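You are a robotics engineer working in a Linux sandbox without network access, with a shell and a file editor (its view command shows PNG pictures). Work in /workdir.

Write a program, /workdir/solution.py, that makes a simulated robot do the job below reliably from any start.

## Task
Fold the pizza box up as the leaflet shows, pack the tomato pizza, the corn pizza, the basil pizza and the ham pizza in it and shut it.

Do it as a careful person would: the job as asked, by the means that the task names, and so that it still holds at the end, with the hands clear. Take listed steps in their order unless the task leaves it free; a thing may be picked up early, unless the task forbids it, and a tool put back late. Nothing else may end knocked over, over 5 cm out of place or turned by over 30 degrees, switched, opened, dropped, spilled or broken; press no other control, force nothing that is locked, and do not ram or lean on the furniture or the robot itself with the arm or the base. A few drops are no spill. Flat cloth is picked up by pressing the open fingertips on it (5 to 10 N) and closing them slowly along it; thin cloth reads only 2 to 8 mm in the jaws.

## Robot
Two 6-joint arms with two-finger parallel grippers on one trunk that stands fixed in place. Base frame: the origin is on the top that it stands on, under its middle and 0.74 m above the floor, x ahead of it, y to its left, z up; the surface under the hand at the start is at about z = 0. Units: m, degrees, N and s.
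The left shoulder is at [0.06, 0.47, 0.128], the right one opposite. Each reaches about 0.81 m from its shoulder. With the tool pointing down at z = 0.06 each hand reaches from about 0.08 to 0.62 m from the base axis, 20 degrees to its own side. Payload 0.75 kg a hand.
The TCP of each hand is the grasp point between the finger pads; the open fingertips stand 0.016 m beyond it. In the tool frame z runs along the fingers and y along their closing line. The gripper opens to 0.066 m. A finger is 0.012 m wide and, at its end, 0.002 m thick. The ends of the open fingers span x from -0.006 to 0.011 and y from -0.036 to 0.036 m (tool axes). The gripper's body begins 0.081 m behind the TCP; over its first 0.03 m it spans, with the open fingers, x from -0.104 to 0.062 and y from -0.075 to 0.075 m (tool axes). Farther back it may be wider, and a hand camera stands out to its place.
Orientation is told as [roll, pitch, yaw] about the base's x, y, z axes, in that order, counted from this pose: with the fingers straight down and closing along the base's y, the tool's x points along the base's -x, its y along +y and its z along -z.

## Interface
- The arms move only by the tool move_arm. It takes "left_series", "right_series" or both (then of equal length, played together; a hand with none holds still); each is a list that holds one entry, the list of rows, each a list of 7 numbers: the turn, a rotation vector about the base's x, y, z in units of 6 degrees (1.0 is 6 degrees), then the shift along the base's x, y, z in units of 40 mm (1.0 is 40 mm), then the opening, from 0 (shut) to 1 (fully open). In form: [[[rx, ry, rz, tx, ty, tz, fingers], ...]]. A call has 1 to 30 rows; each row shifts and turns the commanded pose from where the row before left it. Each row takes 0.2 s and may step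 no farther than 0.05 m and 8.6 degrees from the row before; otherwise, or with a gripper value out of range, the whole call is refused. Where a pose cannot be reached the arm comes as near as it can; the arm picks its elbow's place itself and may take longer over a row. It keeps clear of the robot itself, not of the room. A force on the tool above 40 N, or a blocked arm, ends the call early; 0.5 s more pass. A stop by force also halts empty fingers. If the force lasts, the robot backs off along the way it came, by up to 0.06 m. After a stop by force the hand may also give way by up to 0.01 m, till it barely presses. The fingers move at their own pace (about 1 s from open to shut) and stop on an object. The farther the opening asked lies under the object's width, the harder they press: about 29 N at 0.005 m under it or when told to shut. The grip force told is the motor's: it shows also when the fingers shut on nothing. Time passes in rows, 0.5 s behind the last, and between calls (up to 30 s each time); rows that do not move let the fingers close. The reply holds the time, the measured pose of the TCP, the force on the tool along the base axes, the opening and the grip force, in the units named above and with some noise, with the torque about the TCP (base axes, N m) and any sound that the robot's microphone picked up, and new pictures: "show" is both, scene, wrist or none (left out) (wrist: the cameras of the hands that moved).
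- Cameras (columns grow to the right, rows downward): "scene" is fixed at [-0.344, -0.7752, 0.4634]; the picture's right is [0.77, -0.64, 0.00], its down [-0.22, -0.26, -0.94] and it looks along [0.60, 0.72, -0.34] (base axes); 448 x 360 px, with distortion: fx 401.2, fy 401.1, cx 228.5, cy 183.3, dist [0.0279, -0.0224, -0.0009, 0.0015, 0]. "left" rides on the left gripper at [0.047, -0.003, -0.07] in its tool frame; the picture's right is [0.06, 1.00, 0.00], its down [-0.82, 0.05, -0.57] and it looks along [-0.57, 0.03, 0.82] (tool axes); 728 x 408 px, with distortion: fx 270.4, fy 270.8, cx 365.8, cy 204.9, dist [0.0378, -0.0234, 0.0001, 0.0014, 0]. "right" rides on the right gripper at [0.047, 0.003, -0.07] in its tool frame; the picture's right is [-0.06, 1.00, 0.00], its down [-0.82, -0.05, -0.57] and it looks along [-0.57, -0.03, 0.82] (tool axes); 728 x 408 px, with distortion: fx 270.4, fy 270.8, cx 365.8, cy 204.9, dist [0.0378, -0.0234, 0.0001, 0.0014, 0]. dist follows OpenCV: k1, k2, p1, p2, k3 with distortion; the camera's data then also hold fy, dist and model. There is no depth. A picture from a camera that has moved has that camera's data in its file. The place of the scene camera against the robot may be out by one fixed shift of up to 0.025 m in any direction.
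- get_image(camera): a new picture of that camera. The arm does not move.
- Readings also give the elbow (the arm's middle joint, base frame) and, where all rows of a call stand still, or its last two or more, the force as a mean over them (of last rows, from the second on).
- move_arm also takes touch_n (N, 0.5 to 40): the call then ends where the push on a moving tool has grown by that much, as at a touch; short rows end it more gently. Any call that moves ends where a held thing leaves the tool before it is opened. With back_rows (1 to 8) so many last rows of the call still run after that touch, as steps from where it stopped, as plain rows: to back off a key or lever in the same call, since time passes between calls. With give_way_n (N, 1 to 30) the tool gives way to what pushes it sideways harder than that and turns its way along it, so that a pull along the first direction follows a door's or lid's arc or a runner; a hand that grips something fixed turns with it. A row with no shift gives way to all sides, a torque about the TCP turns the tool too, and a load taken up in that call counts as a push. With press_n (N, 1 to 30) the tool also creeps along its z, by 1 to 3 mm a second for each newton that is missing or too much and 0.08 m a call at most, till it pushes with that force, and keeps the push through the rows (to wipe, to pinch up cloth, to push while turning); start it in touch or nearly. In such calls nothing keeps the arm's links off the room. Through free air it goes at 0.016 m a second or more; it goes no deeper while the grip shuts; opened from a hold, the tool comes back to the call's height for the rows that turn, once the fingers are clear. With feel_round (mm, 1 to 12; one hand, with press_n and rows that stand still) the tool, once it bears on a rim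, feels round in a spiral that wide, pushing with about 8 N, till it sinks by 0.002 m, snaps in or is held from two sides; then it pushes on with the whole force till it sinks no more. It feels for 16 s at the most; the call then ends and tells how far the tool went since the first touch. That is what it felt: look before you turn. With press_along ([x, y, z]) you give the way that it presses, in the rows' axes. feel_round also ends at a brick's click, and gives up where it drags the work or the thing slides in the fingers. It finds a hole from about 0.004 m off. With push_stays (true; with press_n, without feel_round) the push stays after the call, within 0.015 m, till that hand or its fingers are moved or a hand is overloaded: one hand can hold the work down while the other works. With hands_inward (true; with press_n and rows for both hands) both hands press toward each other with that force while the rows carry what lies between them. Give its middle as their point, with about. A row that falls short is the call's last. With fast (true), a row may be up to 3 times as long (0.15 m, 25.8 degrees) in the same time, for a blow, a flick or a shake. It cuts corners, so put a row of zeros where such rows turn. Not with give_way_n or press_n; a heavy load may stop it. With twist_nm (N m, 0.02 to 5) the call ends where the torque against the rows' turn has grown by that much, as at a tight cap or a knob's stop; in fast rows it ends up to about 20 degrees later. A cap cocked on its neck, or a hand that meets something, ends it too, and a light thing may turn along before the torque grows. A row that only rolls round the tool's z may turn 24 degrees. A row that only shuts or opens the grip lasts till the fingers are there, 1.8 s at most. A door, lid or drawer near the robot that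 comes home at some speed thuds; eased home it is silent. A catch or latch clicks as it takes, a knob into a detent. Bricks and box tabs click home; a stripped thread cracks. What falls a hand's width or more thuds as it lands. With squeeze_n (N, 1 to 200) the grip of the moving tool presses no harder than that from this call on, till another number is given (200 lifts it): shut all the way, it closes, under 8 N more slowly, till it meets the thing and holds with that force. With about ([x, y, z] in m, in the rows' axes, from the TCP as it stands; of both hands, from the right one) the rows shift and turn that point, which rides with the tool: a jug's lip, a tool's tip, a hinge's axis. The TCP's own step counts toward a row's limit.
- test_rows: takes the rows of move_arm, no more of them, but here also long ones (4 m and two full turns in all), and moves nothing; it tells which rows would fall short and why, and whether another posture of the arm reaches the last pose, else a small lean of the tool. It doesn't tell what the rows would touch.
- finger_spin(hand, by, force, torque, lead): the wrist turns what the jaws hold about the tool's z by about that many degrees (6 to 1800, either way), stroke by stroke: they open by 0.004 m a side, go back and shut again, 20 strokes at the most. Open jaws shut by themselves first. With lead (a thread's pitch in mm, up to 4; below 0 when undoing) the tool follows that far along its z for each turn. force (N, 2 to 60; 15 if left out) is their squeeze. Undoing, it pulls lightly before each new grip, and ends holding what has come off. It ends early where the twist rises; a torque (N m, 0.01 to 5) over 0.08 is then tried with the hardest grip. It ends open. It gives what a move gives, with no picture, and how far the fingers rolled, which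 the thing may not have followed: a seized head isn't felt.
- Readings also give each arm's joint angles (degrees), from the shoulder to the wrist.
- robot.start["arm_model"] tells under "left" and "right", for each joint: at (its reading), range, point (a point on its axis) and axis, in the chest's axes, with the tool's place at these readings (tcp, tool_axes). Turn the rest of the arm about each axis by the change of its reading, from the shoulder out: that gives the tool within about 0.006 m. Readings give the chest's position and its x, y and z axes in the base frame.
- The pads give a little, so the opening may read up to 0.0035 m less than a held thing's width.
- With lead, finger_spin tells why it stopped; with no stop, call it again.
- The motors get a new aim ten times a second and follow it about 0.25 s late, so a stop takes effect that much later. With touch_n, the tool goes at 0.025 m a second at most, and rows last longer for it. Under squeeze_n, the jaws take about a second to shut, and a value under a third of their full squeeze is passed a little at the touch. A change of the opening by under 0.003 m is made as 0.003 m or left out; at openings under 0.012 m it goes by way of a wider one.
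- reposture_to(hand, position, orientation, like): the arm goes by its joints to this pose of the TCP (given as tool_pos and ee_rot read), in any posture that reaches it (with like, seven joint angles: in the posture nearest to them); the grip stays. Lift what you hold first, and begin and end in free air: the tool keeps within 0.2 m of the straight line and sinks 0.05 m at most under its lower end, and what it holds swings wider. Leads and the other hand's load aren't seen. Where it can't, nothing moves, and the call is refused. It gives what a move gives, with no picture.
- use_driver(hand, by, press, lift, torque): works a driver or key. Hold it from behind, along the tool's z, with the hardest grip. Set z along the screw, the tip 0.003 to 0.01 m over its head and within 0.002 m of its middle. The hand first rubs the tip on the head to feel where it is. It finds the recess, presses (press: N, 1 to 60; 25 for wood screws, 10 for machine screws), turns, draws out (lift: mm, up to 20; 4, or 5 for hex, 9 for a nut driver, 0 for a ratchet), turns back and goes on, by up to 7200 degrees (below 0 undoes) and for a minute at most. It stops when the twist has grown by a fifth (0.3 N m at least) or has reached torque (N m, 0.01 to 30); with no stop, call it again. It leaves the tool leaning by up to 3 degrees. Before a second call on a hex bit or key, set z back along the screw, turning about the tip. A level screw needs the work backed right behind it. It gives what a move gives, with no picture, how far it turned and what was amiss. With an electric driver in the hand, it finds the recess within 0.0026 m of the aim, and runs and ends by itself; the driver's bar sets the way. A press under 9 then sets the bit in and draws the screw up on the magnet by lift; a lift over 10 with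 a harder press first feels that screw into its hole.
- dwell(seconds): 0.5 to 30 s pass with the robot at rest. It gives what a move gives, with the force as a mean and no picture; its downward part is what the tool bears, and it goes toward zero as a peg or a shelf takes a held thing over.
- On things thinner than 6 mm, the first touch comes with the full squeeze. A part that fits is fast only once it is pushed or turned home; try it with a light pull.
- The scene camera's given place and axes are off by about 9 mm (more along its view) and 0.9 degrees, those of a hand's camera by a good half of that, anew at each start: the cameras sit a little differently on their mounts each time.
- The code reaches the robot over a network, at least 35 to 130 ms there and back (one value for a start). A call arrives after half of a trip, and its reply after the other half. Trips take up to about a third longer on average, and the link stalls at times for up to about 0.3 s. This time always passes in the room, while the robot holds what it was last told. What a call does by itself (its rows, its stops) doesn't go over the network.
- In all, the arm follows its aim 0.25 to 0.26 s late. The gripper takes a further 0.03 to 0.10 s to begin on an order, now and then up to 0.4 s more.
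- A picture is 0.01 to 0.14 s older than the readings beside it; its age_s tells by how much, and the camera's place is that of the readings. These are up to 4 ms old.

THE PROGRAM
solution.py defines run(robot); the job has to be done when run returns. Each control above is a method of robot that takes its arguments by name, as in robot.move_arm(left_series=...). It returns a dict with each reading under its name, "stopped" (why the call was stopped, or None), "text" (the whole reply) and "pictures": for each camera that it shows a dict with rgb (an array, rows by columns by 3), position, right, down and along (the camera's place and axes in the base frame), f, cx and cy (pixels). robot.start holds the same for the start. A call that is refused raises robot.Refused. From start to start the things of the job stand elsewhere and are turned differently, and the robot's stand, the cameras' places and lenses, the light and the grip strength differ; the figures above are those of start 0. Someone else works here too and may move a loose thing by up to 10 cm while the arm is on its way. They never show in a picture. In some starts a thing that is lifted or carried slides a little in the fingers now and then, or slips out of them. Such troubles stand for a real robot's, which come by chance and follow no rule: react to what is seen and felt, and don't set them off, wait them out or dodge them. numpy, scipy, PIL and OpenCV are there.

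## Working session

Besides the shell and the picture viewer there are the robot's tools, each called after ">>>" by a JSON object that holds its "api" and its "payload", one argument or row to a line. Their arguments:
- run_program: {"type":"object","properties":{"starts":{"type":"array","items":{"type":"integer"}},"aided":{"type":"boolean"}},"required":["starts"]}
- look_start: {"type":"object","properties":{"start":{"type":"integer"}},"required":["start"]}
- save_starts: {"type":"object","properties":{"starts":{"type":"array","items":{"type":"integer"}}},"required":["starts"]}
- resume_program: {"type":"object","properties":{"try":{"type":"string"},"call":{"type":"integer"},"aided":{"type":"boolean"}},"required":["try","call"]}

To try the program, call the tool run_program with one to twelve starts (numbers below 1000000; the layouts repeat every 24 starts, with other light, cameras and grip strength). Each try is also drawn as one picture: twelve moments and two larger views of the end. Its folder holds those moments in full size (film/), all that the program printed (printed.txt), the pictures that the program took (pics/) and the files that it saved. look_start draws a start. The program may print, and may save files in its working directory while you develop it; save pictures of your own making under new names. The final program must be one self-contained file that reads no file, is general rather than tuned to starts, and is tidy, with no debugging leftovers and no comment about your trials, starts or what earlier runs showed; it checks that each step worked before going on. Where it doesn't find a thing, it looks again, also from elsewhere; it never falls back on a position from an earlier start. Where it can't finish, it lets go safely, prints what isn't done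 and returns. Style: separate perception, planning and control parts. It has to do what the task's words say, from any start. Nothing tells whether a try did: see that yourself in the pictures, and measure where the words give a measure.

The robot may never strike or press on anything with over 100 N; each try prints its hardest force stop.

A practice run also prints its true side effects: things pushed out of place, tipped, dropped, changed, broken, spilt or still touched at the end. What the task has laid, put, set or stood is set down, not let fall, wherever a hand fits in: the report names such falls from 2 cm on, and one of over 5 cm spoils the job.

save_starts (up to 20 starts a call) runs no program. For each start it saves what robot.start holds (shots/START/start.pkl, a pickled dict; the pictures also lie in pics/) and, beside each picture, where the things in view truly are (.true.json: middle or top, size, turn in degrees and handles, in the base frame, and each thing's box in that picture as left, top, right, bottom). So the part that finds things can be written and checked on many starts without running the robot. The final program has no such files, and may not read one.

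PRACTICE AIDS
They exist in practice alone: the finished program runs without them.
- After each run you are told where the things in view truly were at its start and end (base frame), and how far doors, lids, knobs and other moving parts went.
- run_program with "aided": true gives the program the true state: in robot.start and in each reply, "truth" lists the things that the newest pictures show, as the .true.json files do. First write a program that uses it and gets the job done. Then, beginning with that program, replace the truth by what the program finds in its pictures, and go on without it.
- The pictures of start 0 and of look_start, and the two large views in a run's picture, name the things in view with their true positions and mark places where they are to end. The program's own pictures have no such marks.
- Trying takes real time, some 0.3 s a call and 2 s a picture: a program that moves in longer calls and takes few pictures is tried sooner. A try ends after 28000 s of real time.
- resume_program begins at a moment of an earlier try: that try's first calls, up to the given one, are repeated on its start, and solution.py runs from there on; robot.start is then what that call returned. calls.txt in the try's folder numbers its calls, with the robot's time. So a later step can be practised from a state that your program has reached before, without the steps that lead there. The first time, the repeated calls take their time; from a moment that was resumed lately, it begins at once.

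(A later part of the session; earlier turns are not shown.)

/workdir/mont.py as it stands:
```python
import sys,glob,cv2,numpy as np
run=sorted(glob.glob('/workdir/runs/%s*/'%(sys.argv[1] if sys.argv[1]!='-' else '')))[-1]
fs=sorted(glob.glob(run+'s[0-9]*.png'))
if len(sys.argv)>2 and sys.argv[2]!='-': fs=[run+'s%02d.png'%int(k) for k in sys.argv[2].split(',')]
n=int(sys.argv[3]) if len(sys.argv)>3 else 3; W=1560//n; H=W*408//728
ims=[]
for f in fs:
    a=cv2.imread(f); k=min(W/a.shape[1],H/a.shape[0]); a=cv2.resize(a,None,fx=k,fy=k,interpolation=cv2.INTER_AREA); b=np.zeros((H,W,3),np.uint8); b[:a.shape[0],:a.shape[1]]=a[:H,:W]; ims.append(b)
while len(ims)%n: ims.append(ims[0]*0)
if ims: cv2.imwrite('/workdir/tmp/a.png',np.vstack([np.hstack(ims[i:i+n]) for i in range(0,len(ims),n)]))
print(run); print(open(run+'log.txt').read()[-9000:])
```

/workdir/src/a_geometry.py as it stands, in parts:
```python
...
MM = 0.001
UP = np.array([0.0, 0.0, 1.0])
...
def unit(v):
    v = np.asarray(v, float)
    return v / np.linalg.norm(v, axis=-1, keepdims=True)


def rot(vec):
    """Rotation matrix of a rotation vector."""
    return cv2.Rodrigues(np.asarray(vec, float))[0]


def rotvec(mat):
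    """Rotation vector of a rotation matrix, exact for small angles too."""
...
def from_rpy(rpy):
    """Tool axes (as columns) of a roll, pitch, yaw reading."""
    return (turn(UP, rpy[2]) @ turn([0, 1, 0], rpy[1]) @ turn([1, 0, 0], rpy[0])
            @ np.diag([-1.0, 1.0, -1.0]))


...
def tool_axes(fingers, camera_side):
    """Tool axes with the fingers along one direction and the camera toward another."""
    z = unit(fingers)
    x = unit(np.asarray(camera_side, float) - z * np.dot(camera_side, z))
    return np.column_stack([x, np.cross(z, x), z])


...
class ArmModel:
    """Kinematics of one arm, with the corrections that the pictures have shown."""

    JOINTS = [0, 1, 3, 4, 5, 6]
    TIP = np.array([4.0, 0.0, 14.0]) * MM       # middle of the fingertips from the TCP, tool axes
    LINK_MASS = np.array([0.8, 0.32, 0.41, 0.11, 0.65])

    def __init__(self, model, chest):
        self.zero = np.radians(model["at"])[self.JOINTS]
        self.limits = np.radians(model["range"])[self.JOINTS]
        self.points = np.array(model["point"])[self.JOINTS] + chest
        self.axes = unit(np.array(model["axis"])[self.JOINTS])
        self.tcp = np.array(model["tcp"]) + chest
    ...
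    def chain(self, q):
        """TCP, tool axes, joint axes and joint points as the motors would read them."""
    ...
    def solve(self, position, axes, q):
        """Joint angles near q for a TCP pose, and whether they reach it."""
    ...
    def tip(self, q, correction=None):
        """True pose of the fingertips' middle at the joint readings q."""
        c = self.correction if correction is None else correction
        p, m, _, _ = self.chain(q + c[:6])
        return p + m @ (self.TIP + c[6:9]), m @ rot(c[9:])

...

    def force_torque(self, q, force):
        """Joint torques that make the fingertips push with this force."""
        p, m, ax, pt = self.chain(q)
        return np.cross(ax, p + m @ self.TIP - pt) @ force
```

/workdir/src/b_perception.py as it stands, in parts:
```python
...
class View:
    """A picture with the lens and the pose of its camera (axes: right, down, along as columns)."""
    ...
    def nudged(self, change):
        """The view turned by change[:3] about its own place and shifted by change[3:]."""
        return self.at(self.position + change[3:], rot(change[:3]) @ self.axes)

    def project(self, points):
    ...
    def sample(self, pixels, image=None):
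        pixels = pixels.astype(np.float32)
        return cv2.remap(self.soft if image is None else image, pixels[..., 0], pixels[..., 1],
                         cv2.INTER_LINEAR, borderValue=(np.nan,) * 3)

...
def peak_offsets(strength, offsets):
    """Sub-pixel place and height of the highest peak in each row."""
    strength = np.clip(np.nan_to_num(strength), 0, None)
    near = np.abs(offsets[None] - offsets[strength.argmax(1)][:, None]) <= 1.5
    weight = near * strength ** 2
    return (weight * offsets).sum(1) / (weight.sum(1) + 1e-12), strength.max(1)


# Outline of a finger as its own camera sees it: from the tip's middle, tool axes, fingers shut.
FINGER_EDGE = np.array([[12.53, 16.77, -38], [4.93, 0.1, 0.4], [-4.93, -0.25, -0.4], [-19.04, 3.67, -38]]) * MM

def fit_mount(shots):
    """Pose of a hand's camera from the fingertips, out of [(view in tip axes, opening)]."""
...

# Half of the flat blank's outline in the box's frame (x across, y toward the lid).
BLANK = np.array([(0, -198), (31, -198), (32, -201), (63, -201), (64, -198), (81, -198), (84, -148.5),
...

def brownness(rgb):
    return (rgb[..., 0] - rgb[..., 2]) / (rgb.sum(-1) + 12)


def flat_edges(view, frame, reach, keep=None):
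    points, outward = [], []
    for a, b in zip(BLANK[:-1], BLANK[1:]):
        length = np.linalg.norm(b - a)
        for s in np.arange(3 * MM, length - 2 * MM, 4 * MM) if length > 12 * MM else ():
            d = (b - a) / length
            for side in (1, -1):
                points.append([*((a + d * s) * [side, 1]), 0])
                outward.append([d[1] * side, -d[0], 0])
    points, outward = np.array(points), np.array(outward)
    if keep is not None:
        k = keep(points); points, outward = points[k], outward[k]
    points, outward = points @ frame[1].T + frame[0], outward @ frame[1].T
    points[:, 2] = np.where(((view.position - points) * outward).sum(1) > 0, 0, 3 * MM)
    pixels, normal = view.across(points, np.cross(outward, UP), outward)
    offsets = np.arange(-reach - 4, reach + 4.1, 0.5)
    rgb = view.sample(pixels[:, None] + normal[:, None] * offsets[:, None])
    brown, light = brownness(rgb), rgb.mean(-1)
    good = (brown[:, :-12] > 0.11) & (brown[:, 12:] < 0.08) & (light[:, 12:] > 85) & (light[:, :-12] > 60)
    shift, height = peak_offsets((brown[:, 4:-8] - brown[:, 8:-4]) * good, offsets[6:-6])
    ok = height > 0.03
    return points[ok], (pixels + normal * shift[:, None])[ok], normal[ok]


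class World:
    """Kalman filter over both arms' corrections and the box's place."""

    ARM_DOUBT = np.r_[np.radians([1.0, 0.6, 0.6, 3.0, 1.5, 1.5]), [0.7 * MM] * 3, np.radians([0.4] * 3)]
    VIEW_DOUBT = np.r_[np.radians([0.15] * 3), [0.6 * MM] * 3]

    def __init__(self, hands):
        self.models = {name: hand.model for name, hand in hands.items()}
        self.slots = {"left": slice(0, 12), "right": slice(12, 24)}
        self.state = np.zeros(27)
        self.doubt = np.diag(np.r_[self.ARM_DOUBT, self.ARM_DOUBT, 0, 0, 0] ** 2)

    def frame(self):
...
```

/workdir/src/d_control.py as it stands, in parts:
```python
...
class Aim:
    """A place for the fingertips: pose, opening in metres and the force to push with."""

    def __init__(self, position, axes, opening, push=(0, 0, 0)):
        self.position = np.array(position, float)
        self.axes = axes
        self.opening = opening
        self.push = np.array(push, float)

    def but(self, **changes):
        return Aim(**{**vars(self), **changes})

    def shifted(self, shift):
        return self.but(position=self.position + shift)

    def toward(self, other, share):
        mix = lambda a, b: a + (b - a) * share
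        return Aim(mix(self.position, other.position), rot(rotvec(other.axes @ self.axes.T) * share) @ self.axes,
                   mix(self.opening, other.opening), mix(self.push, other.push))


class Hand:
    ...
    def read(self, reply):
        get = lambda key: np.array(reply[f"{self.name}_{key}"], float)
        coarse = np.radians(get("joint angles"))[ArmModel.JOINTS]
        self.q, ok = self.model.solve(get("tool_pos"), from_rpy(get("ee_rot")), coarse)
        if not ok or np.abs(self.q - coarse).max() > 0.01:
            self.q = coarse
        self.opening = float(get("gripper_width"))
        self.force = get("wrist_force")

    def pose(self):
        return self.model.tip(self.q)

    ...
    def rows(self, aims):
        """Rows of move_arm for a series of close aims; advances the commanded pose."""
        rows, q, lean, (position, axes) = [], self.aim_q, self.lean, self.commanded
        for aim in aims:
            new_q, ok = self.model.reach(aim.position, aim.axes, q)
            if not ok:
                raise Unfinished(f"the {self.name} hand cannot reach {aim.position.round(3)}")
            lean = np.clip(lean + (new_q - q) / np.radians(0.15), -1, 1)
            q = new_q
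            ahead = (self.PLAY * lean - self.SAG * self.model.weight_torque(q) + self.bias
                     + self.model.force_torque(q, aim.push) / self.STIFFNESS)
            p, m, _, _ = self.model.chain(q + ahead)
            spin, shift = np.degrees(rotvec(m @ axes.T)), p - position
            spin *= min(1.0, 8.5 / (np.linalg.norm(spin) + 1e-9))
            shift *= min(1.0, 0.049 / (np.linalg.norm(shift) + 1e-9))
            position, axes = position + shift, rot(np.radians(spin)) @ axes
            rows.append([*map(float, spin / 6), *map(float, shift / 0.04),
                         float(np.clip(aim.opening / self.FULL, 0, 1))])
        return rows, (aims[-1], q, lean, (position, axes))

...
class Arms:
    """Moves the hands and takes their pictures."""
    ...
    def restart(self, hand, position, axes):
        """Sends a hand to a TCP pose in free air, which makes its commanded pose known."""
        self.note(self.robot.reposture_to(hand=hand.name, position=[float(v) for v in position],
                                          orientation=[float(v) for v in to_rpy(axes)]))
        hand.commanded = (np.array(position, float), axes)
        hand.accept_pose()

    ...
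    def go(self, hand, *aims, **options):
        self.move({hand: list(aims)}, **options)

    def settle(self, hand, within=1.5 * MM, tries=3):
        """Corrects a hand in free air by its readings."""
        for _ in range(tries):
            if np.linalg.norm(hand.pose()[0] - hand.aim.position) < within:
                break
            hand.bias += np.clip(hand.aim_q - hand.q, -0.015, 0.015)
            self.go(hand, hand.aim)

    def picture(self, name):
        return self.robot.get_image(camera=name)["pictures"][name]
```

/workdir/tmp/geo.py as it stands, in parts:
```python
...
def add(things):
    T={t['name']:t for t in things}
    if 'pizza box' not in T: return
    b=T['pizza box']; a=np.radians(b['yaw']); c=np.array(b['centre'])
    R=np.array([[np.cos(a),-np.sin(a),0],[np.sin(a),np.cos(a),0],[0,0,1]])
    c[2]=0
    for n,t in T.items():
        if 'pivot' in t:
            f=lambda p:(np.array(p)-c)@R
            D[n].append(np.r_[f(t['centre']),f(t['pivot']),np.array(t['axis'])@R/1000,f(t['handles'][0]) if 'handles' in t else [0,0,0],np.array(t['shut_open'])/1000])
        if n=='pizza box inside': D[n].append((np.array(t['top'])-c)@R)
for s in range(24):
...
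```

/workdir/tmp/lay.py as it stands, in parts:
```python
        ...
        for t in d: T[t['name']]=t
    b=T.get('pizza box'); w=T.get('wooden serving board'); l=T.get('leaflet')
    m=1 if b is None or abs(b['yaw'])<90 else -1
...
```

View /workdir/tmp/a.png

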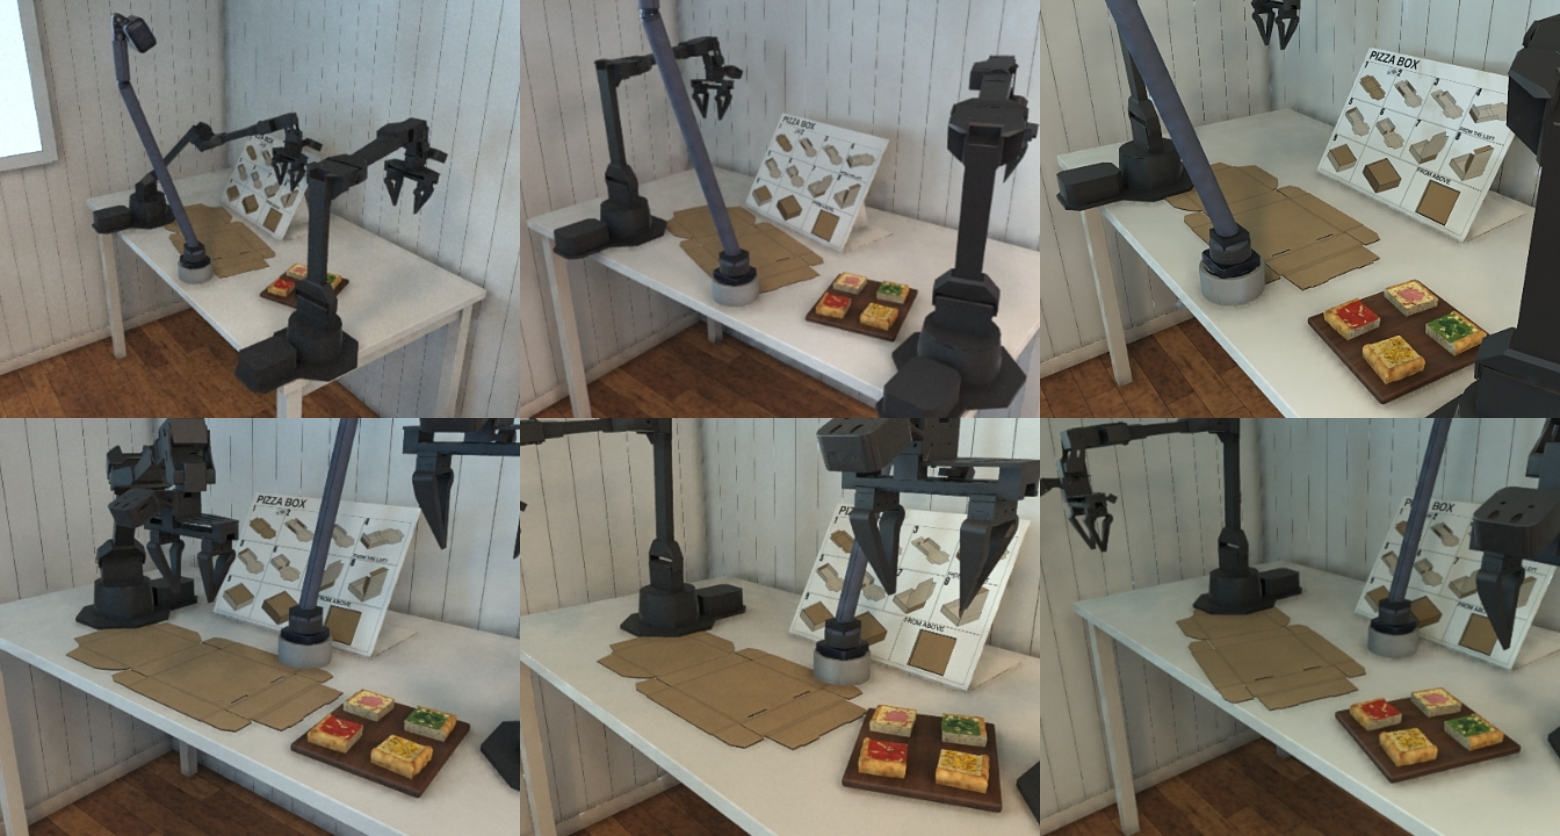

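```bash
cd /workdir; python3 - <<'E'
import re
s=open('src/a_geometry.py').read()
s=s.replace("TIP = np.array([4.0, 0.0, 14.0]) * MM ","TIP = np.array([4.0, 0.0, 16.0]) * MM ")
s=s.replace('''    def force_torque(self, q, force):
        """Joint torques that make the fingertips push with this force."""
        p, m, ax, pt = self.chain(q)
        return np.cross(ax, p + m @ self.TIP - pt) @ force''','''    def force_torque(self, q, force, lever):
        """Joint torques that make a point, lever along the closing line, push with this force."""
        p, m, ax, pt = self.chain(q)
        return np.cross(ax, p + m @ (self.TIP + [0, lever, 0]) - pt) @ force''')
open('src/a_geometry.py','w').write(s)
s=open('src/d_control.py').read()
s=s.replace('''    """A place for the fingertips: pose, opening in metres and the force to push with."""

    def __init__(self, position, axes, opening, push=(0, 0, 0)):''','''    """A place for the fingertips: pose, opening, and a push that acts lever along the closing line."""

    def __init__(self, position, axes, opening, push=(0, 0, 0), lever=0.0):''')
s=s.replace("        self.push = np.array(push, float)\n","        self.push = np.array(push, float)\n        self.lever = lever\n")
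s=s.replace("mix(self.push, other.push))","mix(self.push, other.push), mix(self.lever, other.lever))")
s=s.replace("force_torque(q, aim.push)","force_torque(q, aim.push, aim.lever)")
s=s.replace('''        self.force = get("wrist_force")\n''','''        self.force = get("wrist_force")\n        self.grip = float(get("finger_force"))\n''')
open('src/d_control.py','w').write(s)
s=open('src/b_perception.py').read()
s=s.replace("FINGER_EDGE = np.array([[12.53, 16.77, -38], [4.93, 0.1, 0.4], [-4.93, -0.25, -0.4], [-19.04, 3.67, -38]]) * MM","FINGER_EDGE = np.array([[12.53, 16.77, -40], [4.93, 0.1, -1.6], [-4.93, -0.25, -2.4], [-19.04, 3.67, -40]]) * MM")
s=s[:s.index("# Half of the flat blank's outline")]
s+='''def brownness(rgb):
    return (rgb[..., 0] - rgb[..., 2]) / (rgb.sum(-1) + 12)


def box_edges(view, frame, angles):
    """Samples of the box's silhouette: panel, flat place, pixel and outward normal in the picture."""
    poses = panel_poses(angles, frame)
    panel, flat, along = Box.EDGE_PANEL, Box.EDGE_POINT, Box.EDGE_ALONG
    points = carried(poses, panel, flat)
    tangent = np.einsum("nij,nj->ni", poses[0][panel], along)
    sight = points - view.position
    sideways = np.cross(tangent, unit(sight))
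    height, width = view.rgb.shape[:2]
    pixels = view.project(points)
    keep = ((np.linalg.norm(sideways, axis=1) > 0.2) & (pixels > 4).all(1) & (pixels < [width - 5, height - 5]).all(1))
    panel, flat, points, tangent, sideways = (a[keep] for a in (panel, flat, points, tangent, sideways))
    sideways = unit(sideways)
    covered = lambda mm: box_covers(poses, view.position, points + sideways * mm * MM)
    left, right = covered(0.3), covered(-0.3)
    sideways *= np.where(left, -1, 1)[:, None]
    keep = (left != right) & ~covered(1.5) & ~covered(4.0)
    return (panel[keep], flat[keep], *view.across(points[keep], tangent[keep], sideways[keep]))


def edge_strength(view, pixels, normal, reach):
    """How much each offset along the normals looks like a step from card to table."""
    offsets = np.arange(-reach - 4, reach + 4.1, 0.5)
    rgb = view.sample(pixels[:, None] + normal[:, None] * offsets[:, None])
    brown, light = brownness(rgb), rgb.mean(-1)
    good = (brown[:, :-12] > 0.11) & (brown[:, 12:] < 0.08) & (light[:, 12:] > 70) & (light[:, :-12] > 40)
    return np.nan_to_num((brown[:, 4:-8] - brown[:, 8:-4]) * good), offsets[6:-6]


class World:
    """Kalman filter over both arms' corrections, the box's place and its creases' angles."""

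    ARM_DOUBT = np.r_[np.radians([1.0, 0.6, 0.6, 3.0, 1.5, 1.5]), [0.7 * MM] * 3, np.radians([0.4] * 3)]
    VIEW_DOUBT = np.r_[np.radians([0.15] * 3), [0.6 * MM] * 3]
    SLOTS = {"left": slice(0, 12), "right": slice(12, 24)}
    PLACE = slice(24, 27)
    CREASES = slice(27, None)

    def __init__(self, hands):
        self.models = {name: hand.model for name, hand in hands.items()}
        self.state = np.zeros(27 + len(Box.NAMES))
        self.doubt = np.diag(np.r_[self.ARM_DOUBT, self.ARM_DOUBT, np.full(3 + len(Box.NAMES), 1e-4)] ** 2)

    def frame(self):
        return box_frame(self.state[self.PLACE])

    def angle(self, name):
        return float(np.degrees(self.state[27 + Box.NAMES.index(name)]))

    def expect(self, name, degrees, doubt):
        """Sets what a crease is believed to stand at."""
        k = 27 + Box.NAMES.index(name)
        self.doubt[k, :] = self.doubt[:, k] = 0
        self.state[k], self.doubt[k, k] = np.radians(degrees), np.radians(doubt) ** 2

    def loosen(self, shift, degrees):
        """The box may have moved by this much."""
        self.doubt[self.PLACE, self.PLACE] += np.diag([shift, shift, np.radians(degrees)]) ** 2

    def camera(self, hand, state):
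        """Pose of a hand's camera, carried along as if the box stood at the present estimate."""
        position, axes = hand.model.tip(hand.q, state[self.SLOTS[hand.name]])
        position, axes = position + axes @ hand.mount[0], axes @ hand.mount[1]
        back = rot(UP * (self.state[26] - state[26]))
        return back @ (position - [*state[24:26], 0]) + [*self.state[24:26], 0], back @ axes

    def view(self, hand, picture):
        return View(picture).at(*self.camera(hand, self.state))

    def observe(self, hand, picture, reaches=(20, 10, 5, 3, 3)):
        """Fits the box's silhouette; returns for each panel how many samples fit and how many are due."""
        view, frame, angles = self.view(hand, picture), self.frame(), self.state[self.CREASES]
        size = 6 + len(angles)
        link = np.zeros((size, len(self.state)))
        link[6:, self.CREASES] = np.eye(len(angles))
        for k in range(27):
            position, axes = self.camera(hand, self.state + 1e-5 * np.eye(len(self.state))[k])
            link[:6, k] = np.r_[rotvec(axes @ view.axes.T), position - view.position] / 1e-5
        prior = np.linalg.inv(link @ self.doubt @ link.T + np.diag(np.r_[self.VIEW_DOUBT, 0 * angles] ** 2))
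        change = np.zeros(size)
        for reach in reaches:
            due, flat, pixels, normal = box_edges(view.nudged(change[:6]), frame, angles + change[6:])
            if len(due) < 12:
                return None
            shift, height = peak_offsets(*edge_strength(view, pixels, normal, reach))
            ok = height > 0.03
            if ok.sum() < 12:
                return None
            panel, flat, target, normal = due[ok], flat[ok], (pixels + normal * shift[:, None])[ok], normal[ok]

            def misses(x):
                points = carried(panel_poses(angles + x[6:], frame), panel, flat)
                return ((view.nudged(x[:6]).project(points) - target) * normal).sum(1)
            miss = misses(change)
            jac = np.column_stack([(misses(change + 1e-5 * e) - miss) / 1e-5 for e in np.eye(size)])
            for k in range(5):
                weight = 0.7 / (1 + (miss / (reach if k < 2 else max(0.5, reach / 8))) ** 2)
                seen = jac.T @ (jac * weight[:, None])
                change = change - np.linalg.solve(seen + prior, jac.T @ (weight * miss) + prior @ change)
                miss = misses(change)
        gain = self.doubt @ link.T @ prior
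        self.state = self.state + gain @ change
        self.doubt = self.doubt - gain @ (np.linalg.inv(prior) - np.linalg.inv(prior + seen)) @ gain.T
        for name, model in self.models.items():
            model.correction = self.state[self.SLOTS[name]].copy()
        count = lambda panels: np.bincount(panels, minlength=len(angles))
        return count(panel[np.abs(miss) < 1.5]), count(due)
'''
open('src/b_perception.py','w').write(s)
open('src/a_model.py','w').write('''

# =============================================================== the box's model

def box_panels():
    """name: (parent, crease's middle, outward direction, convex outline) of the flat blank, in mm.

    The box's frame has x away from the robot's mast, y toward the lid and z up."""
    both = lambda half: half + [(-x, y) for x, y in half[::-1]]
    panels = {
        "base": (None, (0, 0), (1, 0), both([(86.5, -91.5), (86.5, 91.5)])),
        "front wall": ("base", (0, -91.5), (0, -1), both([(87, -141.5), (87, -91.5)])),
        "wall top": ("front wall", (0, -141.5), (0, -1), both([(84, -148.5), (84, -141.5)])),
        "inner wall": ("wall top", (0, -148.5), (0, -1), both([(81, -198), (84, -148.5)])),
        "back wall": ("base", (0, 91.5), (0, 1), both([(87, 91.5), (87, 141.5)])),
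        "lid": ("back wall", (0, 141.5), (0, 1), both([(82, 141.5), (82, 314.7)])),
        "lid flap": ("lid", (0, 314.7), (0, 1), both([(77.5, 314.7), (65.5, 356.5)])),
    }
    for side, s in (("near", -1), ("far", 1)):
        mirrored = lambda outline: [(s * x, y) for x, y in outline]
        panels[f"{side} wall"] = ("base", (s * 86.5, 0), (s, 0),
                                  mirrored([(86.5, -88), (136.5, -88), (136.5, 88), (86.5, 88)]))
        panels[f"{side} front ear"] = (f"{side} wall", (s * 112, -88), (0, -1), mirrored(
            [(89.5, -88), (89.5, -149), (124.5, -149), (134.5, -129), (134.5, -88)]))
        panels[f"{side} back ear"] = (f"{side} wall", (s * 112, 88), (0, 1), mirrored(
            [(89.5, 88), (134.5, 88), (134.5, 125), (125, 144.5), (89.5, 144.5)]))
        panels[f"{side} wing"] = ("lid", (s * 82, 230), (s, 0), mirrored(
            [(82, 146), (96, 152), (110, 166), (123.7, 192), (123.7, 292), (82, 308)]))
    return panels


def edge_samples(panels, card):
    """Points on both faces' outlines of all panels: panel number, flat place and direction."""
    samples = []
    for number, (_, _, _, outline) in enumerate(panels.values()):
        corners = np.array(outline, float) * MM
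        for a, b in zip(corners, np.roll(corners, -1, 0)):
            length = np.linalg.norm(b - a)
            for s in np.arange(3 * MM, length - 2 * MM, 4 * MM):
                point = a + (b - a) * s / length
                on_tab = point[1] < -197 * MM and 28 * MM < abs(point[0]) < 67 * MM
                samples += [(number, [*point, z], [*unit(b - a), 0]) for z in (0, card) if not on_tab]
    return [np.array(column) for column in zip(*samples)]


class Box:
    """The blank as the leaflet draws it."""

    CARD = 3 * MM
    PANELS = box_panels()
    NAMES = list(PANELS)
    EDGE_PANEL, EDGE_POINT, EDGE_ALONG = edge_samples(PANELS, CARD)


def box_frame(place):
    """Origin and axes of the box from its middle and the heading of its lid."""
    x, y, heading = place
    toward_lid = np.array([np.cos(heading), np.sin(heading), 0.0])
    across = np.cross(toward_lid, UP)
    return np.array([x, y, 0.0]), np.column_stack([across * np.sign(across[0]), toward_lid, UP])


def panel_poses(angles, frame):
    """For each panel the matrix and shift that take its flat points to the base frame."""
    mats, shifts = [], []
    for (parent, middle, outward, _), angle in zip(Box.PANELS.values(), angles):
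        if parent is None:
            shift, mat = frame
        else:
            k = Box.NAMES.index(parent)
            hinge = np.array([middle[0] * MM, middle[1] * MM, Box.CARD / 2])
            fold = rot(np.array([outward[1], -outward[0], 0]) * angle)
            mat, shift = mats[k] @ fold, shifts[k] + mats[k] @ (hinge - fold @ hinge)
        mats.append(mat)
        shifts.append(shift)
    return np.array(mats), np.array(shifts)


def carried(poses, panel, flat):
    return np.einsum("nij,nj->ni", poses[0][panel], flat) + poses[1][panel]


def box_covers(poses, eye, points):
    """Whether the rays from the eye through the points meet the card."""
    covered = np.zeros(len(points), bool)
    for mat, shift, (_, _, _, outline) in zip(*poses, Box.PANELS.values()):
        start, rays = (eye - shift) @ mat, (points - eye) @ mat
        corners = np.array(outline) * MM
        inward = (np.roll(corners, -1, 0) - corners)[:, ::-1] * [-1, 1]
        inward *= np.sign(((corners.mean(0) - corners) * inward).sum(1))[:, None]
        for z in np.linspace(0, Box.CARD, 3):
            far = (z - start[2]) / (rays[:, 2] + 1e-12)
            hit = start[:2] + rays[:, :2] * far[:, None]
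            covered |= (far > 0) & (hit @ inward.T >= (corners * inward).sum(1)).all(1)
    return covered
''')
E
cat > dev.py <<'E'
"""development harness (not part of the solution)"""
import pickle,glob,os,sys,time
for _f in sorted(glob.glob('/workdir/src/*.py')): exec(compile(open(_f).read(),_f,'exec'))
np.set_printoptions(suppress=True,linewidth=200,precision=1)
LOG=None
def log(*a):
    global LOG
    LOG=LOG or open('log.txt','a',buffering=1); print(*a,file=LOG)
class Counting:
    def __init__(s,robot,n=0): s.r=robot; s.n=n; s.start=robot.start; s.Refused=robot.Refused; s.truth={}; s.fresh={}; s.see(robot.start)
    def see(s,r):
        if r.get('pictures'):
            s.fresh={t['name'].replace('pizza box ',''):t for t in r.get('truth') or []}; s.truth.update(s.fresh)
    def __getattr__(s,k):
        def f(**kw):
            r=getattr(s.r,k)(**kw); s.n+=1; s.see(r)
            odd=[l for l in r['text'].split('\n') if not l.startswith(('left_','right_','time','chest','left joints','right joints','taken'))]
            if odd: log('  [call %d]'%s.n,' | '.join(odd)[:300])
            return r
        return f
class X:
    """experiment helper"""
    def __init__(s,robot):
        s.rb=Counting(robot); s.arms=Arms(s.rb); s.w=World(s.arms.hands); s.k=0
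    def save(s,name):
        rb,rep=s.rb,s.arms.reply; s.rb=s.arms.robot=s.arms.reply=None; s.n=rb.n; s.tr=rb.truth
        pickle.dump(s,open(f'ck_{name}.pkl','wb')); s.rb=s.arms.robot=rb; s.arms.reply=rep; log('== checkpoint',name,'call',rb.n)
    @staticmethod
    def load(robot,run,name):
        s=pickle.load(open(glob.glob(f'/workdir/runs/{run}_*/ck_{name}.pkl')[0],'rb')); s.rb=s.arms.robot=Counting(robot,s.n); s.rb.truth={**s.tr,**s.rb.truth}; s.k=0; return s
    def P(s,x,y,z): o,A=s.w.frame(); return o+A@np.array([x,y,z])*MM
    def V(s,x,y,z): return s.w.frame()[1]@np.array([x,y,z],float)
    def inbox(s,p): o,A=s.w.frame(); return (p-o)@A*1000
    def aim(s,p,fingers,cam,w=0,push=(0,0,0)): return Aim(s.P(*p),tool_axes(s.V(*fingers),s.V(*cam)),w*MM,s.V(*push))
    def rep(s,h,tag=''):
        p,R=h.pose(); A=s.w.frame()[1]
        log(tag,'F' if h is s.F else 'L','tip',s.inbox(p),'err',(p-h.aim.position)@A*1000,np.degrees(rotvec(R@h.aim.axes.T))@A,'w',round(h.opening*1000,1),h.grip,'force',h.force@A)
    def nm(s,k):
        a,b=('far','near') if s.w.state[26]%(2*np.pi)<np.pi else ('near','far')
        return k.replace('right',a).replace('left',b).replace(' side',' wall').replace('lid wing','wing')
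    def angles(s,T=None): return {s.nm(k):round(t['now']) for k,t in (T or s.rb.fresh).items() if 'now' in t and abs(t['now'])>.6}
    def boxerr(s):
        b=s.rb.fresh.get('pizza box inside'.replace('pizza box ','')) or None; b=s.rb.fresh.get('pizza box')
        return '' if not b else f"box {s.inbox(np.array(b['centre']))-[0,0,1.5]} {(b['yaw']+90-np.degrees(s.w.state[26])+180)%360-180:.1f} tilt {b['tilt']}"
    def show(s,pic,name,tag,view=None):
        im=np.ascontiguousarray(pic['rgb'][...,::-1]).copy()
        if view is not None:
            for p in box_edges(view,s.w.frame(),s.w.state[27:])[2]: cv2.circle(im,tuple(np.round(p).astype(int)),1,(0,0,255),-1)
        if name!='scene': im=im[::-1,::-1].copy()
        cv2.putText(im,f'{s.k} {tag}',(5,20),0,.6,(0,255,255),2); cv2.imwrite(f's{s.k:02d}.png',im); s.k+=1
    def snap(s,h,tag=''):
        name=h if isinstance(h,str) else h.name; pic=s.arms.picture(name); s.show(pic,name,tag); log('   snap',s.k-1,tag,s.angles(),s.boxerr()); return pic
    def truthbox(s):
        b=s.rb.truth['pizza box']; s.w.state[24:27]=[*b['centre'][:2],np.radians(b['yaw']+90)]
    def look(s,h,tag='look',**k):
        pic=s.arms.picture(h.name); t=time.time(); r=s.w.observe(h,pic,**k); t=time.time()-t
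        for g in s.arms.hands.values(): g.aim=g.aim.but(position=g.model.tip(g.aim_q)[0],axes=g.model.tip(g.aim_q)[1])
        s.show(pic,h.name,tag,s.w.view(h,pic)); T=s.angles()
        log('   look',s.k-1,tag,r and f'{r[0].sum()}/{r[1].sum()}',s.w.state[24:26]*1000,round(np.degrees(s.w.state[26])-90,1),s.boxerr(),{n:(round(s.w.angle(n)),T.get(n)) for n in Box.NAMES if abs(s.w.angle(n))>1 or n in T}); return r
    def setup(s):
        s.truthbox(); s.w.loosen(.002,.6); m=np.sign(np.sin(s.w.state[26])); H=s.arms.hands; s.m=m
        s.L,s.F=(H['left'],H['right']) if m>0 else (H['right'],H['left'])
        for h in (s.L,s.F):
            sg=1 if h.name=='left' else -1; R=from_rpy([0,20,-65*sg]); s.arms.restart(h,[0.2,0.26*sg,0.2],R); shots=[]
            for w in (.033,.066):
                s.arms.go(h,h.aim.but(opening=w)); s.arms.go(h,h.aim); pic=s.arms.picture(h.name); v=View(pic); p,R=h.pose()
                shots.append((v.at((v.position-p)@R,R.T@v.axes) if not shots else v.at(shots[0][0].position,shots[0][0].axes),h.opening))
            h.mount,q=fit_mount(shots); log('mount',h.mount[0]*1000,q)
        for h,sg in ((s.L,1),(s.F,-1)):
            h.home=h.aim
            for k,(p,f,c) in enumerate((((0,130,170),(0,.25,-1),(0,1,0)),((-10,100,120),(.1,0,-1),(-1,1,0)),((10,100,110),(-.2,0,-1),(1,.6,0)))):
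                s.arms.go(h,s.aim((p[0],p[1]*sg,p[2]),(f[0],f[1]*sg,f[2]),(c[0],c[1]*sg,0),66)); s.look(h,reaches=(30,20,10,5,3,3) if k==0 else (15,8,4,3))
            s.arms.go(h,h.home)
        log(np.degrees(s.w.state[[0,1,2,3,4,5,12,13,14,15,16,17]]))
E
cat > exp.py <<'E'
"""experimental steps (not part of the solution)"""
from dev import *
def slide(x,h,target,at=(0,20),cam=(0,1,0),lean=(0,0,-1)):
    A=x.arms; w=x.w; old=w.state[24:27].copy()
    a=x.aim((*at,3),lean,cam,66); A.go(h,a.shifted(UP*.06),a.shifted(UP*.01)); A.go(h,a,a.but(push=-10*UP),step=.006); x.rep(h,'down')
    p0,R0=h.pose(); w.state[24:27]=target; b=x.aim((*at,3),lean,cam,66); w.state[24:27]=old
    b=b.shifted((p0-a.position)*[1,1,0])
    A.go(h,b.but(push=-10*UP),step=.008,degrees=2); x.rep(h,'slid'); A.go(h,b); x.rep(h,'light')
    p1,R1=h.pose(); dy=rotvec(R1@R0.T)[2]; w.state[24:26]=(p1+rot(UP*dy)@(np.r_[old[:2],0]-p0))[:2]; w.state[26]+=dy; w.loosen(.004,2)
    A.go(h,b.shifted(UP*.015),step=.008); A.go(h,b.shifted(UP*.07))
def stroke(x,h,name,R,cam,along=0,top=40,d=None,end=None,press=22,hold=5,verbose=False):
    A=x.arms; _,mid,out,_=Box.PANELS[name]; u=x.V(*out,0); o=x.P(*mid,3)+x.V(*cam)*along*MM; th=np.radians(x.w.angle(name))
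    d=d or min(40,60-R*np.cos(th))
    def at(roll,w,under=0,press=press):
        r=np.radians(roll); c=u*np.cos(r)+UP*np.sin(r); ax=tool_axes(u*np.sin(r)-UP*np.cos(r),x.V(*cam))
        return Aim(o-u*d*MM+c*w/2*MM,ax,max(0,w-under)*MM,-press*UP,-w/2*MM*np.sign(ax[:,1]@c))
    def rep(t):
        p,Rr=h.pose(); s=Rr[:,1]*np.sign(Rr[:,1]@u)*h.opening/2; f=lambda q: np.array([(q-o)@u,(q-o)@x.V(*cam),q[2]])*1000
        log('  ',t,'in',f(p-s),'out',f(p+s),'w',round(h.opening*1000,1),h.grip,'Fz',h.force[2],'yaw',round(np.degrees(rotvec(Rr@h.aim.axes.T))[2],1))
    flat=th<.1; r0=-3 if flat else -1; a=at(r0,66,press=0)
    A.go(h,a.shifted(UP*(.025+R*MM*np.sin(th))),a.shifted(UP*.008)); A.settle(h); A.go(h,a,at(r0,66),step=.005); rep('down')
    h.bias*=0
    w=d+R*np.cos(th); A.go(h,at(r0,w+1,7),squeeze_n=8); rep('sq'); w=h.opening*1000; rise=R*np.sin(th); roll=r0
    span=lambda r: d*np.cos(np.radians(r))+np.sqrt(max(0,R*R-(rise+d*np.sin(np.radians(r)))**2))
    end=end or d*np.cos(np.radians(top))+3
    for nxt in [*range(5,top,9),top]:
        w=max(end,h.opening*1000+max(-6,span(nxt)-span(roll))); A.go(h,at(nxt,w,min(7,w-end+2)),degrees=1 if flat and nxt<6 else 3); roll=nxt
        if verbose: rep(nxt)
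    for k in range(8):
        w=h.opening*1000
        if w<end+2 or (k and w>last-1.5): break
        last=w; A.go(h,at(top,max(end,w-2),min(7,w-end)))
        if verbose: rep('close')
    rep('top'); x.rb.dwell(seconds=hold); x.snap(h,'top'); w=h.opening*1000
    ex=h.pose(); c=ex[1][:,1]*np.sign(ex[1][:,1]@u); rl=np.degrees(np.arcsin(c[2])); most=rl+np.degrees(np.arccos(np.clip((w-d*np.cos(np.radians(rl)))/R,-1,1)))
    A.go(h,at(top*.5,66),at(0,66),degrees=5); A.go(h,at(0,66,press=0),at(0,66,press=0).shifted(UP*.07))
    x.w.loosen(.005,2.5); x.w.expect(name,max(0,.66*(most-12)),8); log('   most',round(most))
E
cat > solution.py <<'E'
import sys; sys.path.insert(0,'/workdir')
from exp import *
def run(robot):
    x=X(robot); x.setup(); x.save('cal'); A=x.arms; F,L=x.F,x.L
    slide(x,L,[.185,.115*x.m,np.radians(87)*x.m])
    see=lambda s=0: (A.go(L,x.aim((s*50,90,110),(0,0,-1),(0,1,0),66)),x.look(L))
    see(); x.save('slid')
    for s,n in ((-1,'near wall'),(1,'far wall')):
        for k in range(4):
            stroke(x,L,n,50,(0,1,0),20,top=40 if k<2 else 45,verbose=k==2); see(s)
            if x.w.angle(n)>72: break
        x.save(n[:3])
E
```

```text
(no output)
```

>>> {"api": "run_program", "payload": {
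  "starts": [0],
  "aided": true
}}

```text
start 0: the program crashed; ended at 71 s after 48 calls; force stops 1, the hardest at 45 N; side effects: none; picture: runs/018_start0/film.png
truly, at the start (base frame, m): pizza box middle [0.188, 0.071, 0.002], turned 29.0 degrees; tomato pizza middle [0.112, -0.203, 0.021], turned -85.0 degrees; pizza box inside top [0.187, 0.072, 0.003], turned 29.0 degrees; corn pizza middle [0.115, -0.297, 0.021], turned -2.0 degrees; basil pizza middle [0.219, -0.292, 0.021], turned 94.0 degrees; ham pizza middle [0.215, -0.198, 0.021], turned 179.0 degrees; pizza box right lid wing middle [0.164, 0.322, 0.002], turned to 0.0 degrees (shut 90.0, open 0.0); wooden serving board middle [0.165, -0.247, 0.006], turned -88.0 degrees; pizza box right back ear middle [0.229, 0.227, 0.002], turned to 0.0 degrees (shut 90.0, open 0.0); leaflet middle [0.462, 0.102, 0.133], turned -88.0 degrees
truly, at the end (base frame, m): pizza box middle [0.194, 0.093, 0.002], turned 27.0 degrees; tomato pizza middle [0.112, -0.203, 0.021], turned -85.0 degrees; pizza box inside top [0.193, 0.095, 0.003], turned 27.0 degrees; corn pizza middle [0.115, -0.297, 0.021], turned -2.0 degrees; basil pizza middle [0.219, -0.292, 0.021], turned 94.0 degrees; ham pizza middle [0.215, -0.198, 0.021], turned 179.0 degrees; pizza box left back ear middle [0.042, 0.145, 0.002], turned to 1.1 degrees (shut 90.0, open 0.0); pizza box back wall middle [0.14, 0.197, 0.002], turned to 0.2 degrees (shut 90.0, open 0.0); pizza box left side middle [0.095, 0.042, 0.002], turned to 0.2 degrees (shut 90.0, open 0.0); pizza box left lid wing middle [-0.003, 0.252, 0.002], turned to 0.0 degrees (shut 90.0, open 0.0); pizza box lid middle [0.089, 0.296, 0.002], turned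 to -0.2 degrees (shut 90.0, open 0.0); pizza box right back ear middle [0.24, 0.248, 0.002], turned to 0.1 degrees (shut 90.0, open 0.0); wooden serving board middle [0.165, -0.247, 0.006], turned -88.0 degrees; pizza box right side middle [0.293, 0.145, 0.002], turned to 0.1 degrees (shut 90.0, open 0.0); pizza box left front ear middle [0.149, -0.062, 0.002], turned to 0.0 degrees (shut 90.0, open 0.0); pizza box front wall middle [0.248, -0.01, 0.002], turned to -0.0 degrees (shut 90.0, open 0.0)
truly, parts that move: pizza box right lid wing turns from 90 (shut) to 0 (open) degrees: 0 at the start, 0 to 0 on the way, 0 at the end; pizza box right back ear turns from 90 (shut) to 0 (open) degrees: 0 at the start, 0 to 0.1 on the way, 0.1 at the end; pizza box back wall turns from 90 (shut) to 0 (open) degrees: -0 at the start, -0 to 0.2 on the way, 0.2 at the end; pizza box lid turns from 90 (shut) to 0 (open) degrees: 0 at the start, -0.2 to 0 on the way, -0.2 at the end; pizza box right side turns from 90 (shut) to 0 (open) degrees: 0 at the start, 0 to 0.1 on the way, 0.1 at the end; pizza box lid flap turns from 90 (shut) to 0 (open) degrees: 0 at the start, 0 to 0 on the way, 0 at the end; pizza box left lid wing turns from 90 (shut) to 0 (open) degrees: 0 at the start, 0 to 0 on the way, 0 at the end; pizza box left side turns from 90 (shut) to 0 (open) degrees: 0 at the start, -0.1 to 0.2 on the way, 0.2 at the end
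Traceback (most recent call last):
  File "solution.py", line 10, in run
    stroke(x,L,n,50,(0,1,0),20,top=40 if k<2 else 45,verbose=k==2); see(s)
    ~~~~~~^^^^^^^^^^^^^^^^^^^^^^^^^^^^^^^^^^^^^^^^^^^^^^^^^^^^^^^^
  File "/workdir/exp.py", line 36, in stroke
    A.go(h,at(top*.5,66),at(0,66),degrees=5); A.go(h,at(0,66,press=0),at(0,66,press=0).shifted(UP*.07))
    ~~~~^^^^^^^^^^^^^^^^^^^^^^^^^^^^^^^^^^^^
  File "/workdir/src/d_control.py", line 138, in go
    self.move({hand: list(aims)}, **options)
    ~~~~~~~~~^^^^^^^^^^^^^^^^^^^^^^^^^^^^^^^
  File "/workdir/src/d_control.py", line 135, in move
    raise Unfinished(self.reply["stopped"])
dev.Unfinished: stopped in row 2 (left hand): the force on the tool passed its limit at 45 N (the readings are from after the stop); the commanded pose is now the measured one
```

```bash
cd /workdir; python3 mont.py - - 5
```

```text
/workdir/runs/018_start0/
mount [ 45.   -5.1 -88.2] 0.9926470588235294
mount [ 48.6   6.5 -93.1] 0.9514563106796117
   look 0 look 213/290 [188.4  70.2] 29.0 box [0.1 0.9 0.5] 0.0 tilt 0 {}
   look 1 look 177/237 [188.4  70.4] 28.9 box [-0.   0.7  0.5] 0.1 tilt 0 {}
   look 2 look 118/192 [188.   70.7] 29.1 box [0.1 0.2 0.5] -0.1 tilt 0 {}
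   look 3 look 216/298 [189.1  71.4] 29.3 box [-1.1  0.1  0.5] -0.3 tilt 0 {}
   look 4 look 174/311 [189.4  71.5] 29.5 box [-1.5  0.3  0.5] -0.5 tilt 0 {}
   look 5 look 116/229 [189.6  71.5] 29.6 box [-1.7  0.4  0.5] -0.6 tilt 0 {}
[-0.  -0.1  0.   0.4 -0.6  0.5  0.9  0.2  0.2 -0.7 -2.7  1.3]
== checkpoint cal call 28
down L tip [ 0.6 21.3  2.6] err [ 0.6  1.3 -0.4] [-0.1 -0.1 -0.1] w 66.1 0.0 force [ 1.5  0.3 16. ]
slid L tip [25.6 58.1  2.6] err [-3.1 -0.3 -0.4] [-0.3  0.1  0. ] w 65.7 0.1 force [-2.6 -3.7  6. ]
light L tip [30.9 59.2  2.8] err [ 2.1  0.9 -0.2] [ 0.  -0.1 -0.1] w 66.1 0.1 force [-1.  -1.7 -0.2]
   look 6 look 9/223 [191.1 117.4] 1.8 box [  1.2 -23.5   0.5] 26.2 tilt 0 {}
== checkpoint slid call 36
   down in [-8.   2.9  4.4] out [56.9  1.8  2.3] w 65.0 0.1 Fz 34.6 yaw 1.0
   sq in [1.4 2.9 3.5] out [56.9  1.9  2.4] w 55.5 1.0 Fz 30.8 yaw 1.1
   top in [2.6 1.7 3.3] out [5.9 1.9 5.9] w 4.2 0.0 Fz 30.1 yaw -3.3
   snap 7 top {} box [  2.2 -23.5   0.5] 25.2 tilt 0
  [call 48] stops so far: 1, the hardest at 45 N | stopped in row 2 (left hand): the force on the tool passed its limit at 45 N (the readings are from after the stop); the commanded pose is now the measured one
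```

View /workdir/tmp/a.png

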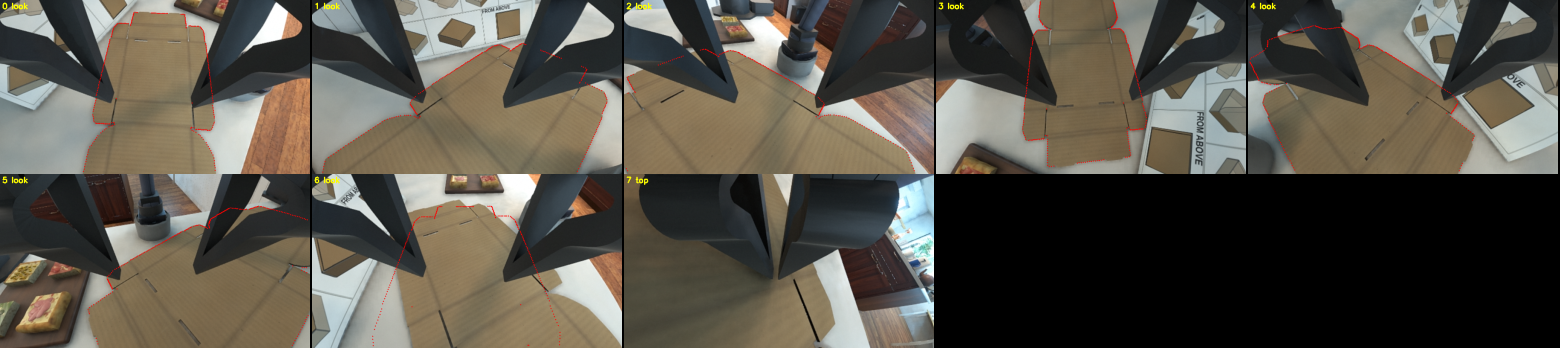

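View /workdir/runs/018_start0/film/11.png

```text
The path /workdir/runs/018_start0/film/11.png does not exist. Please provide a valid path.
```

```bash
cd /workdir; ls runs/018_start0/film; cat > solution.py <<'E'
import sys; sys.path.insert(0,'/workdir')
from exp import *
def run(robot):
    x=X.load(robot,'018','cal'); A=x.arms; F,L=x.F,x.L
    a=x.aim((20,0,3),(0,0,-1),(0,1,0),66); A.go(L,a.shifted(UP*.06),a.shifted(UP*.01)); A.go(L,a,a.but(push=-8*UP),step=.006); x.rep(L,'down')
    for d in ((0,.02),(0,.04),(0,.06),(0,.08),(0,.04),(0,0),(-.03,0),(-.06,0),(-.08,0),(0,0)):
        A.go(L,a.but(push=-8*UP).shifted([*d,0]),step=.006); x.rep(L,str(d)); x.snap('scene')
E
```

```text
00_0s.png
01_6s.png
02_11s.png
03_18s.png
04_24s.png
05_33s.png
06_46s.png
07_53s.png
08_59s.png
09_64s.png
10_71s.png
11_71s.png
```

>>> {"api": "resume_program", "payload": {
  "try": "runs/018_start0",
  "call": 28,
  "aided": true
}}

```text
start 0: the program ran to its end; ended at 60 s after 22 calls; force stops 0; side effects: pizza box is still touched; picture: runs/019_start0/film.png
truly, at the start (base frame, m): pizza box middle [0.188, 0.071, 0.002], turned 29.0 degrees; tomato pizza middle [0.112, -0.203, 0.021], turned -85.0 degrees; pizza box inside top [0.187, 0.072, 0.003], turned 29.0 degrees; corn pizza middle [0.115, -0.297, 0.021], turned -2.0 degrees; basil pizza middle [0.219, -0.292, 0.021], turned 94.0 degrees; ham pizza middle [0.215, -0.198, 0.021], turned 179.0 degrees; pizza box right lid wing middle [0.164, 0.322, 0.002], turned to 0.0 degrees (shut 90.0, open 0.0); wooden serving board middle [0.165, -0.247, 0.006], turned -88.0 degrees; pizza box right back ear middle [0.229, 0.227, 0.002], turned to 0.0 degrees (shut 90.0, open 0.0); leaflet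 middle [0.462, 0.102, 0.133], turned -88.0 degrees
truly, at the end (base frame, m): pizza box middle [0.181, 0.059, 0.002], turned 26.0 degrees; tomato pizza middle [0.112, -0.203, 0.021], turned -85.0 degrees; pizza box inside top [0.18, 0.061, 0.003], turned 26.0 degrees; corn pizza middle [0.115, -0.297, 0.021], turned -2.0 degrees; basil pizza middle [0.219, -0.292, 0.021], turned 94.0 degrees; ham pizza middle [0.215, -0.198, 0.021], turned 179.0 degrees; pizza box right side middle [0.281, 0.109, 0.002], turned to 0.1 degrees (shut 90.0, open 0.0); pizza box back wall middle [0.129, 0.164, 0.002], turned to 0.0 degrees (shut 90.0, open 0.0); pizza box front wall middle [0.233, -0.045, 0.002], turned to 0.0 degrees (shut 90.0, open 0.0); pizza box left side middle [0.081, 0.01, 0.002], turned to 0.3 degrees (shut 90.0, open 0.0); pizza box right back ear middle [0.229, 0.213, 0.002], turned to 0.2 degrees (shut 90.0, open 0.0); pizza box right front ear middle [0.333, 0.004, 0.002], turned to 0.6 degrees (shut 90.0, open 0.0); pizza box wall top middle [0.245, -0.071, 0.002], turned to 0.0 degrees (shut 90.0, open 0.0); pizza box left back ear middle [0.029, 0.114, 0.002], turned to 0.2 degrees (shut 90.0, open 0.0); pizza box inner wall middle [0.258, -0.096, 0.002], turned to 0.0 degrees (shut 90.0, open 0.0); pizza box left front ear middle [0.133, -0.096, 0.002], turned to -0.0 degrees (shut 90.0, open 0.0)
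truly, parts that move: pizza box right lid wing turns from 90 (shut) to 0 (open) degrees: 0 at the start, 0 to 0 on the way, 0 at the end; pizza box right back ear turns from 90 (shut) to 0 (open) degrees: 0 at the start, 0 to 0.2 on the way, 0.2 at the end; pizza box back wall turns from 90 (shut) to 0 (open) degrees: -0 at the start, -0 to -0 on the way, 0 at the end; pizza box lid turns from 90 (shut) to 0 (open) degrees: 0 at the start, 0 to 0 on the way, 0 at the end; pizza box right side turns from 90 (shut) to 0 (open) degrees: 0 at the start, 0 to 0.1 on the way, 0.1 at the end; pizza box lid flap turns from 90 (shut) to 0 (open) degrees: 0 at the start, 0 to 0 on the way, 0 at the end; pizza box left lid wing turns from 90 (shut) to 0 (open) degrees: 0 at the start, 0 to 0 on the way, 0 at the end; pizza box left side turns from 90 (shut) to 0 (open) degrees: 0 at the start, 0 to 0.3 on the way, 0.3 at the end
```

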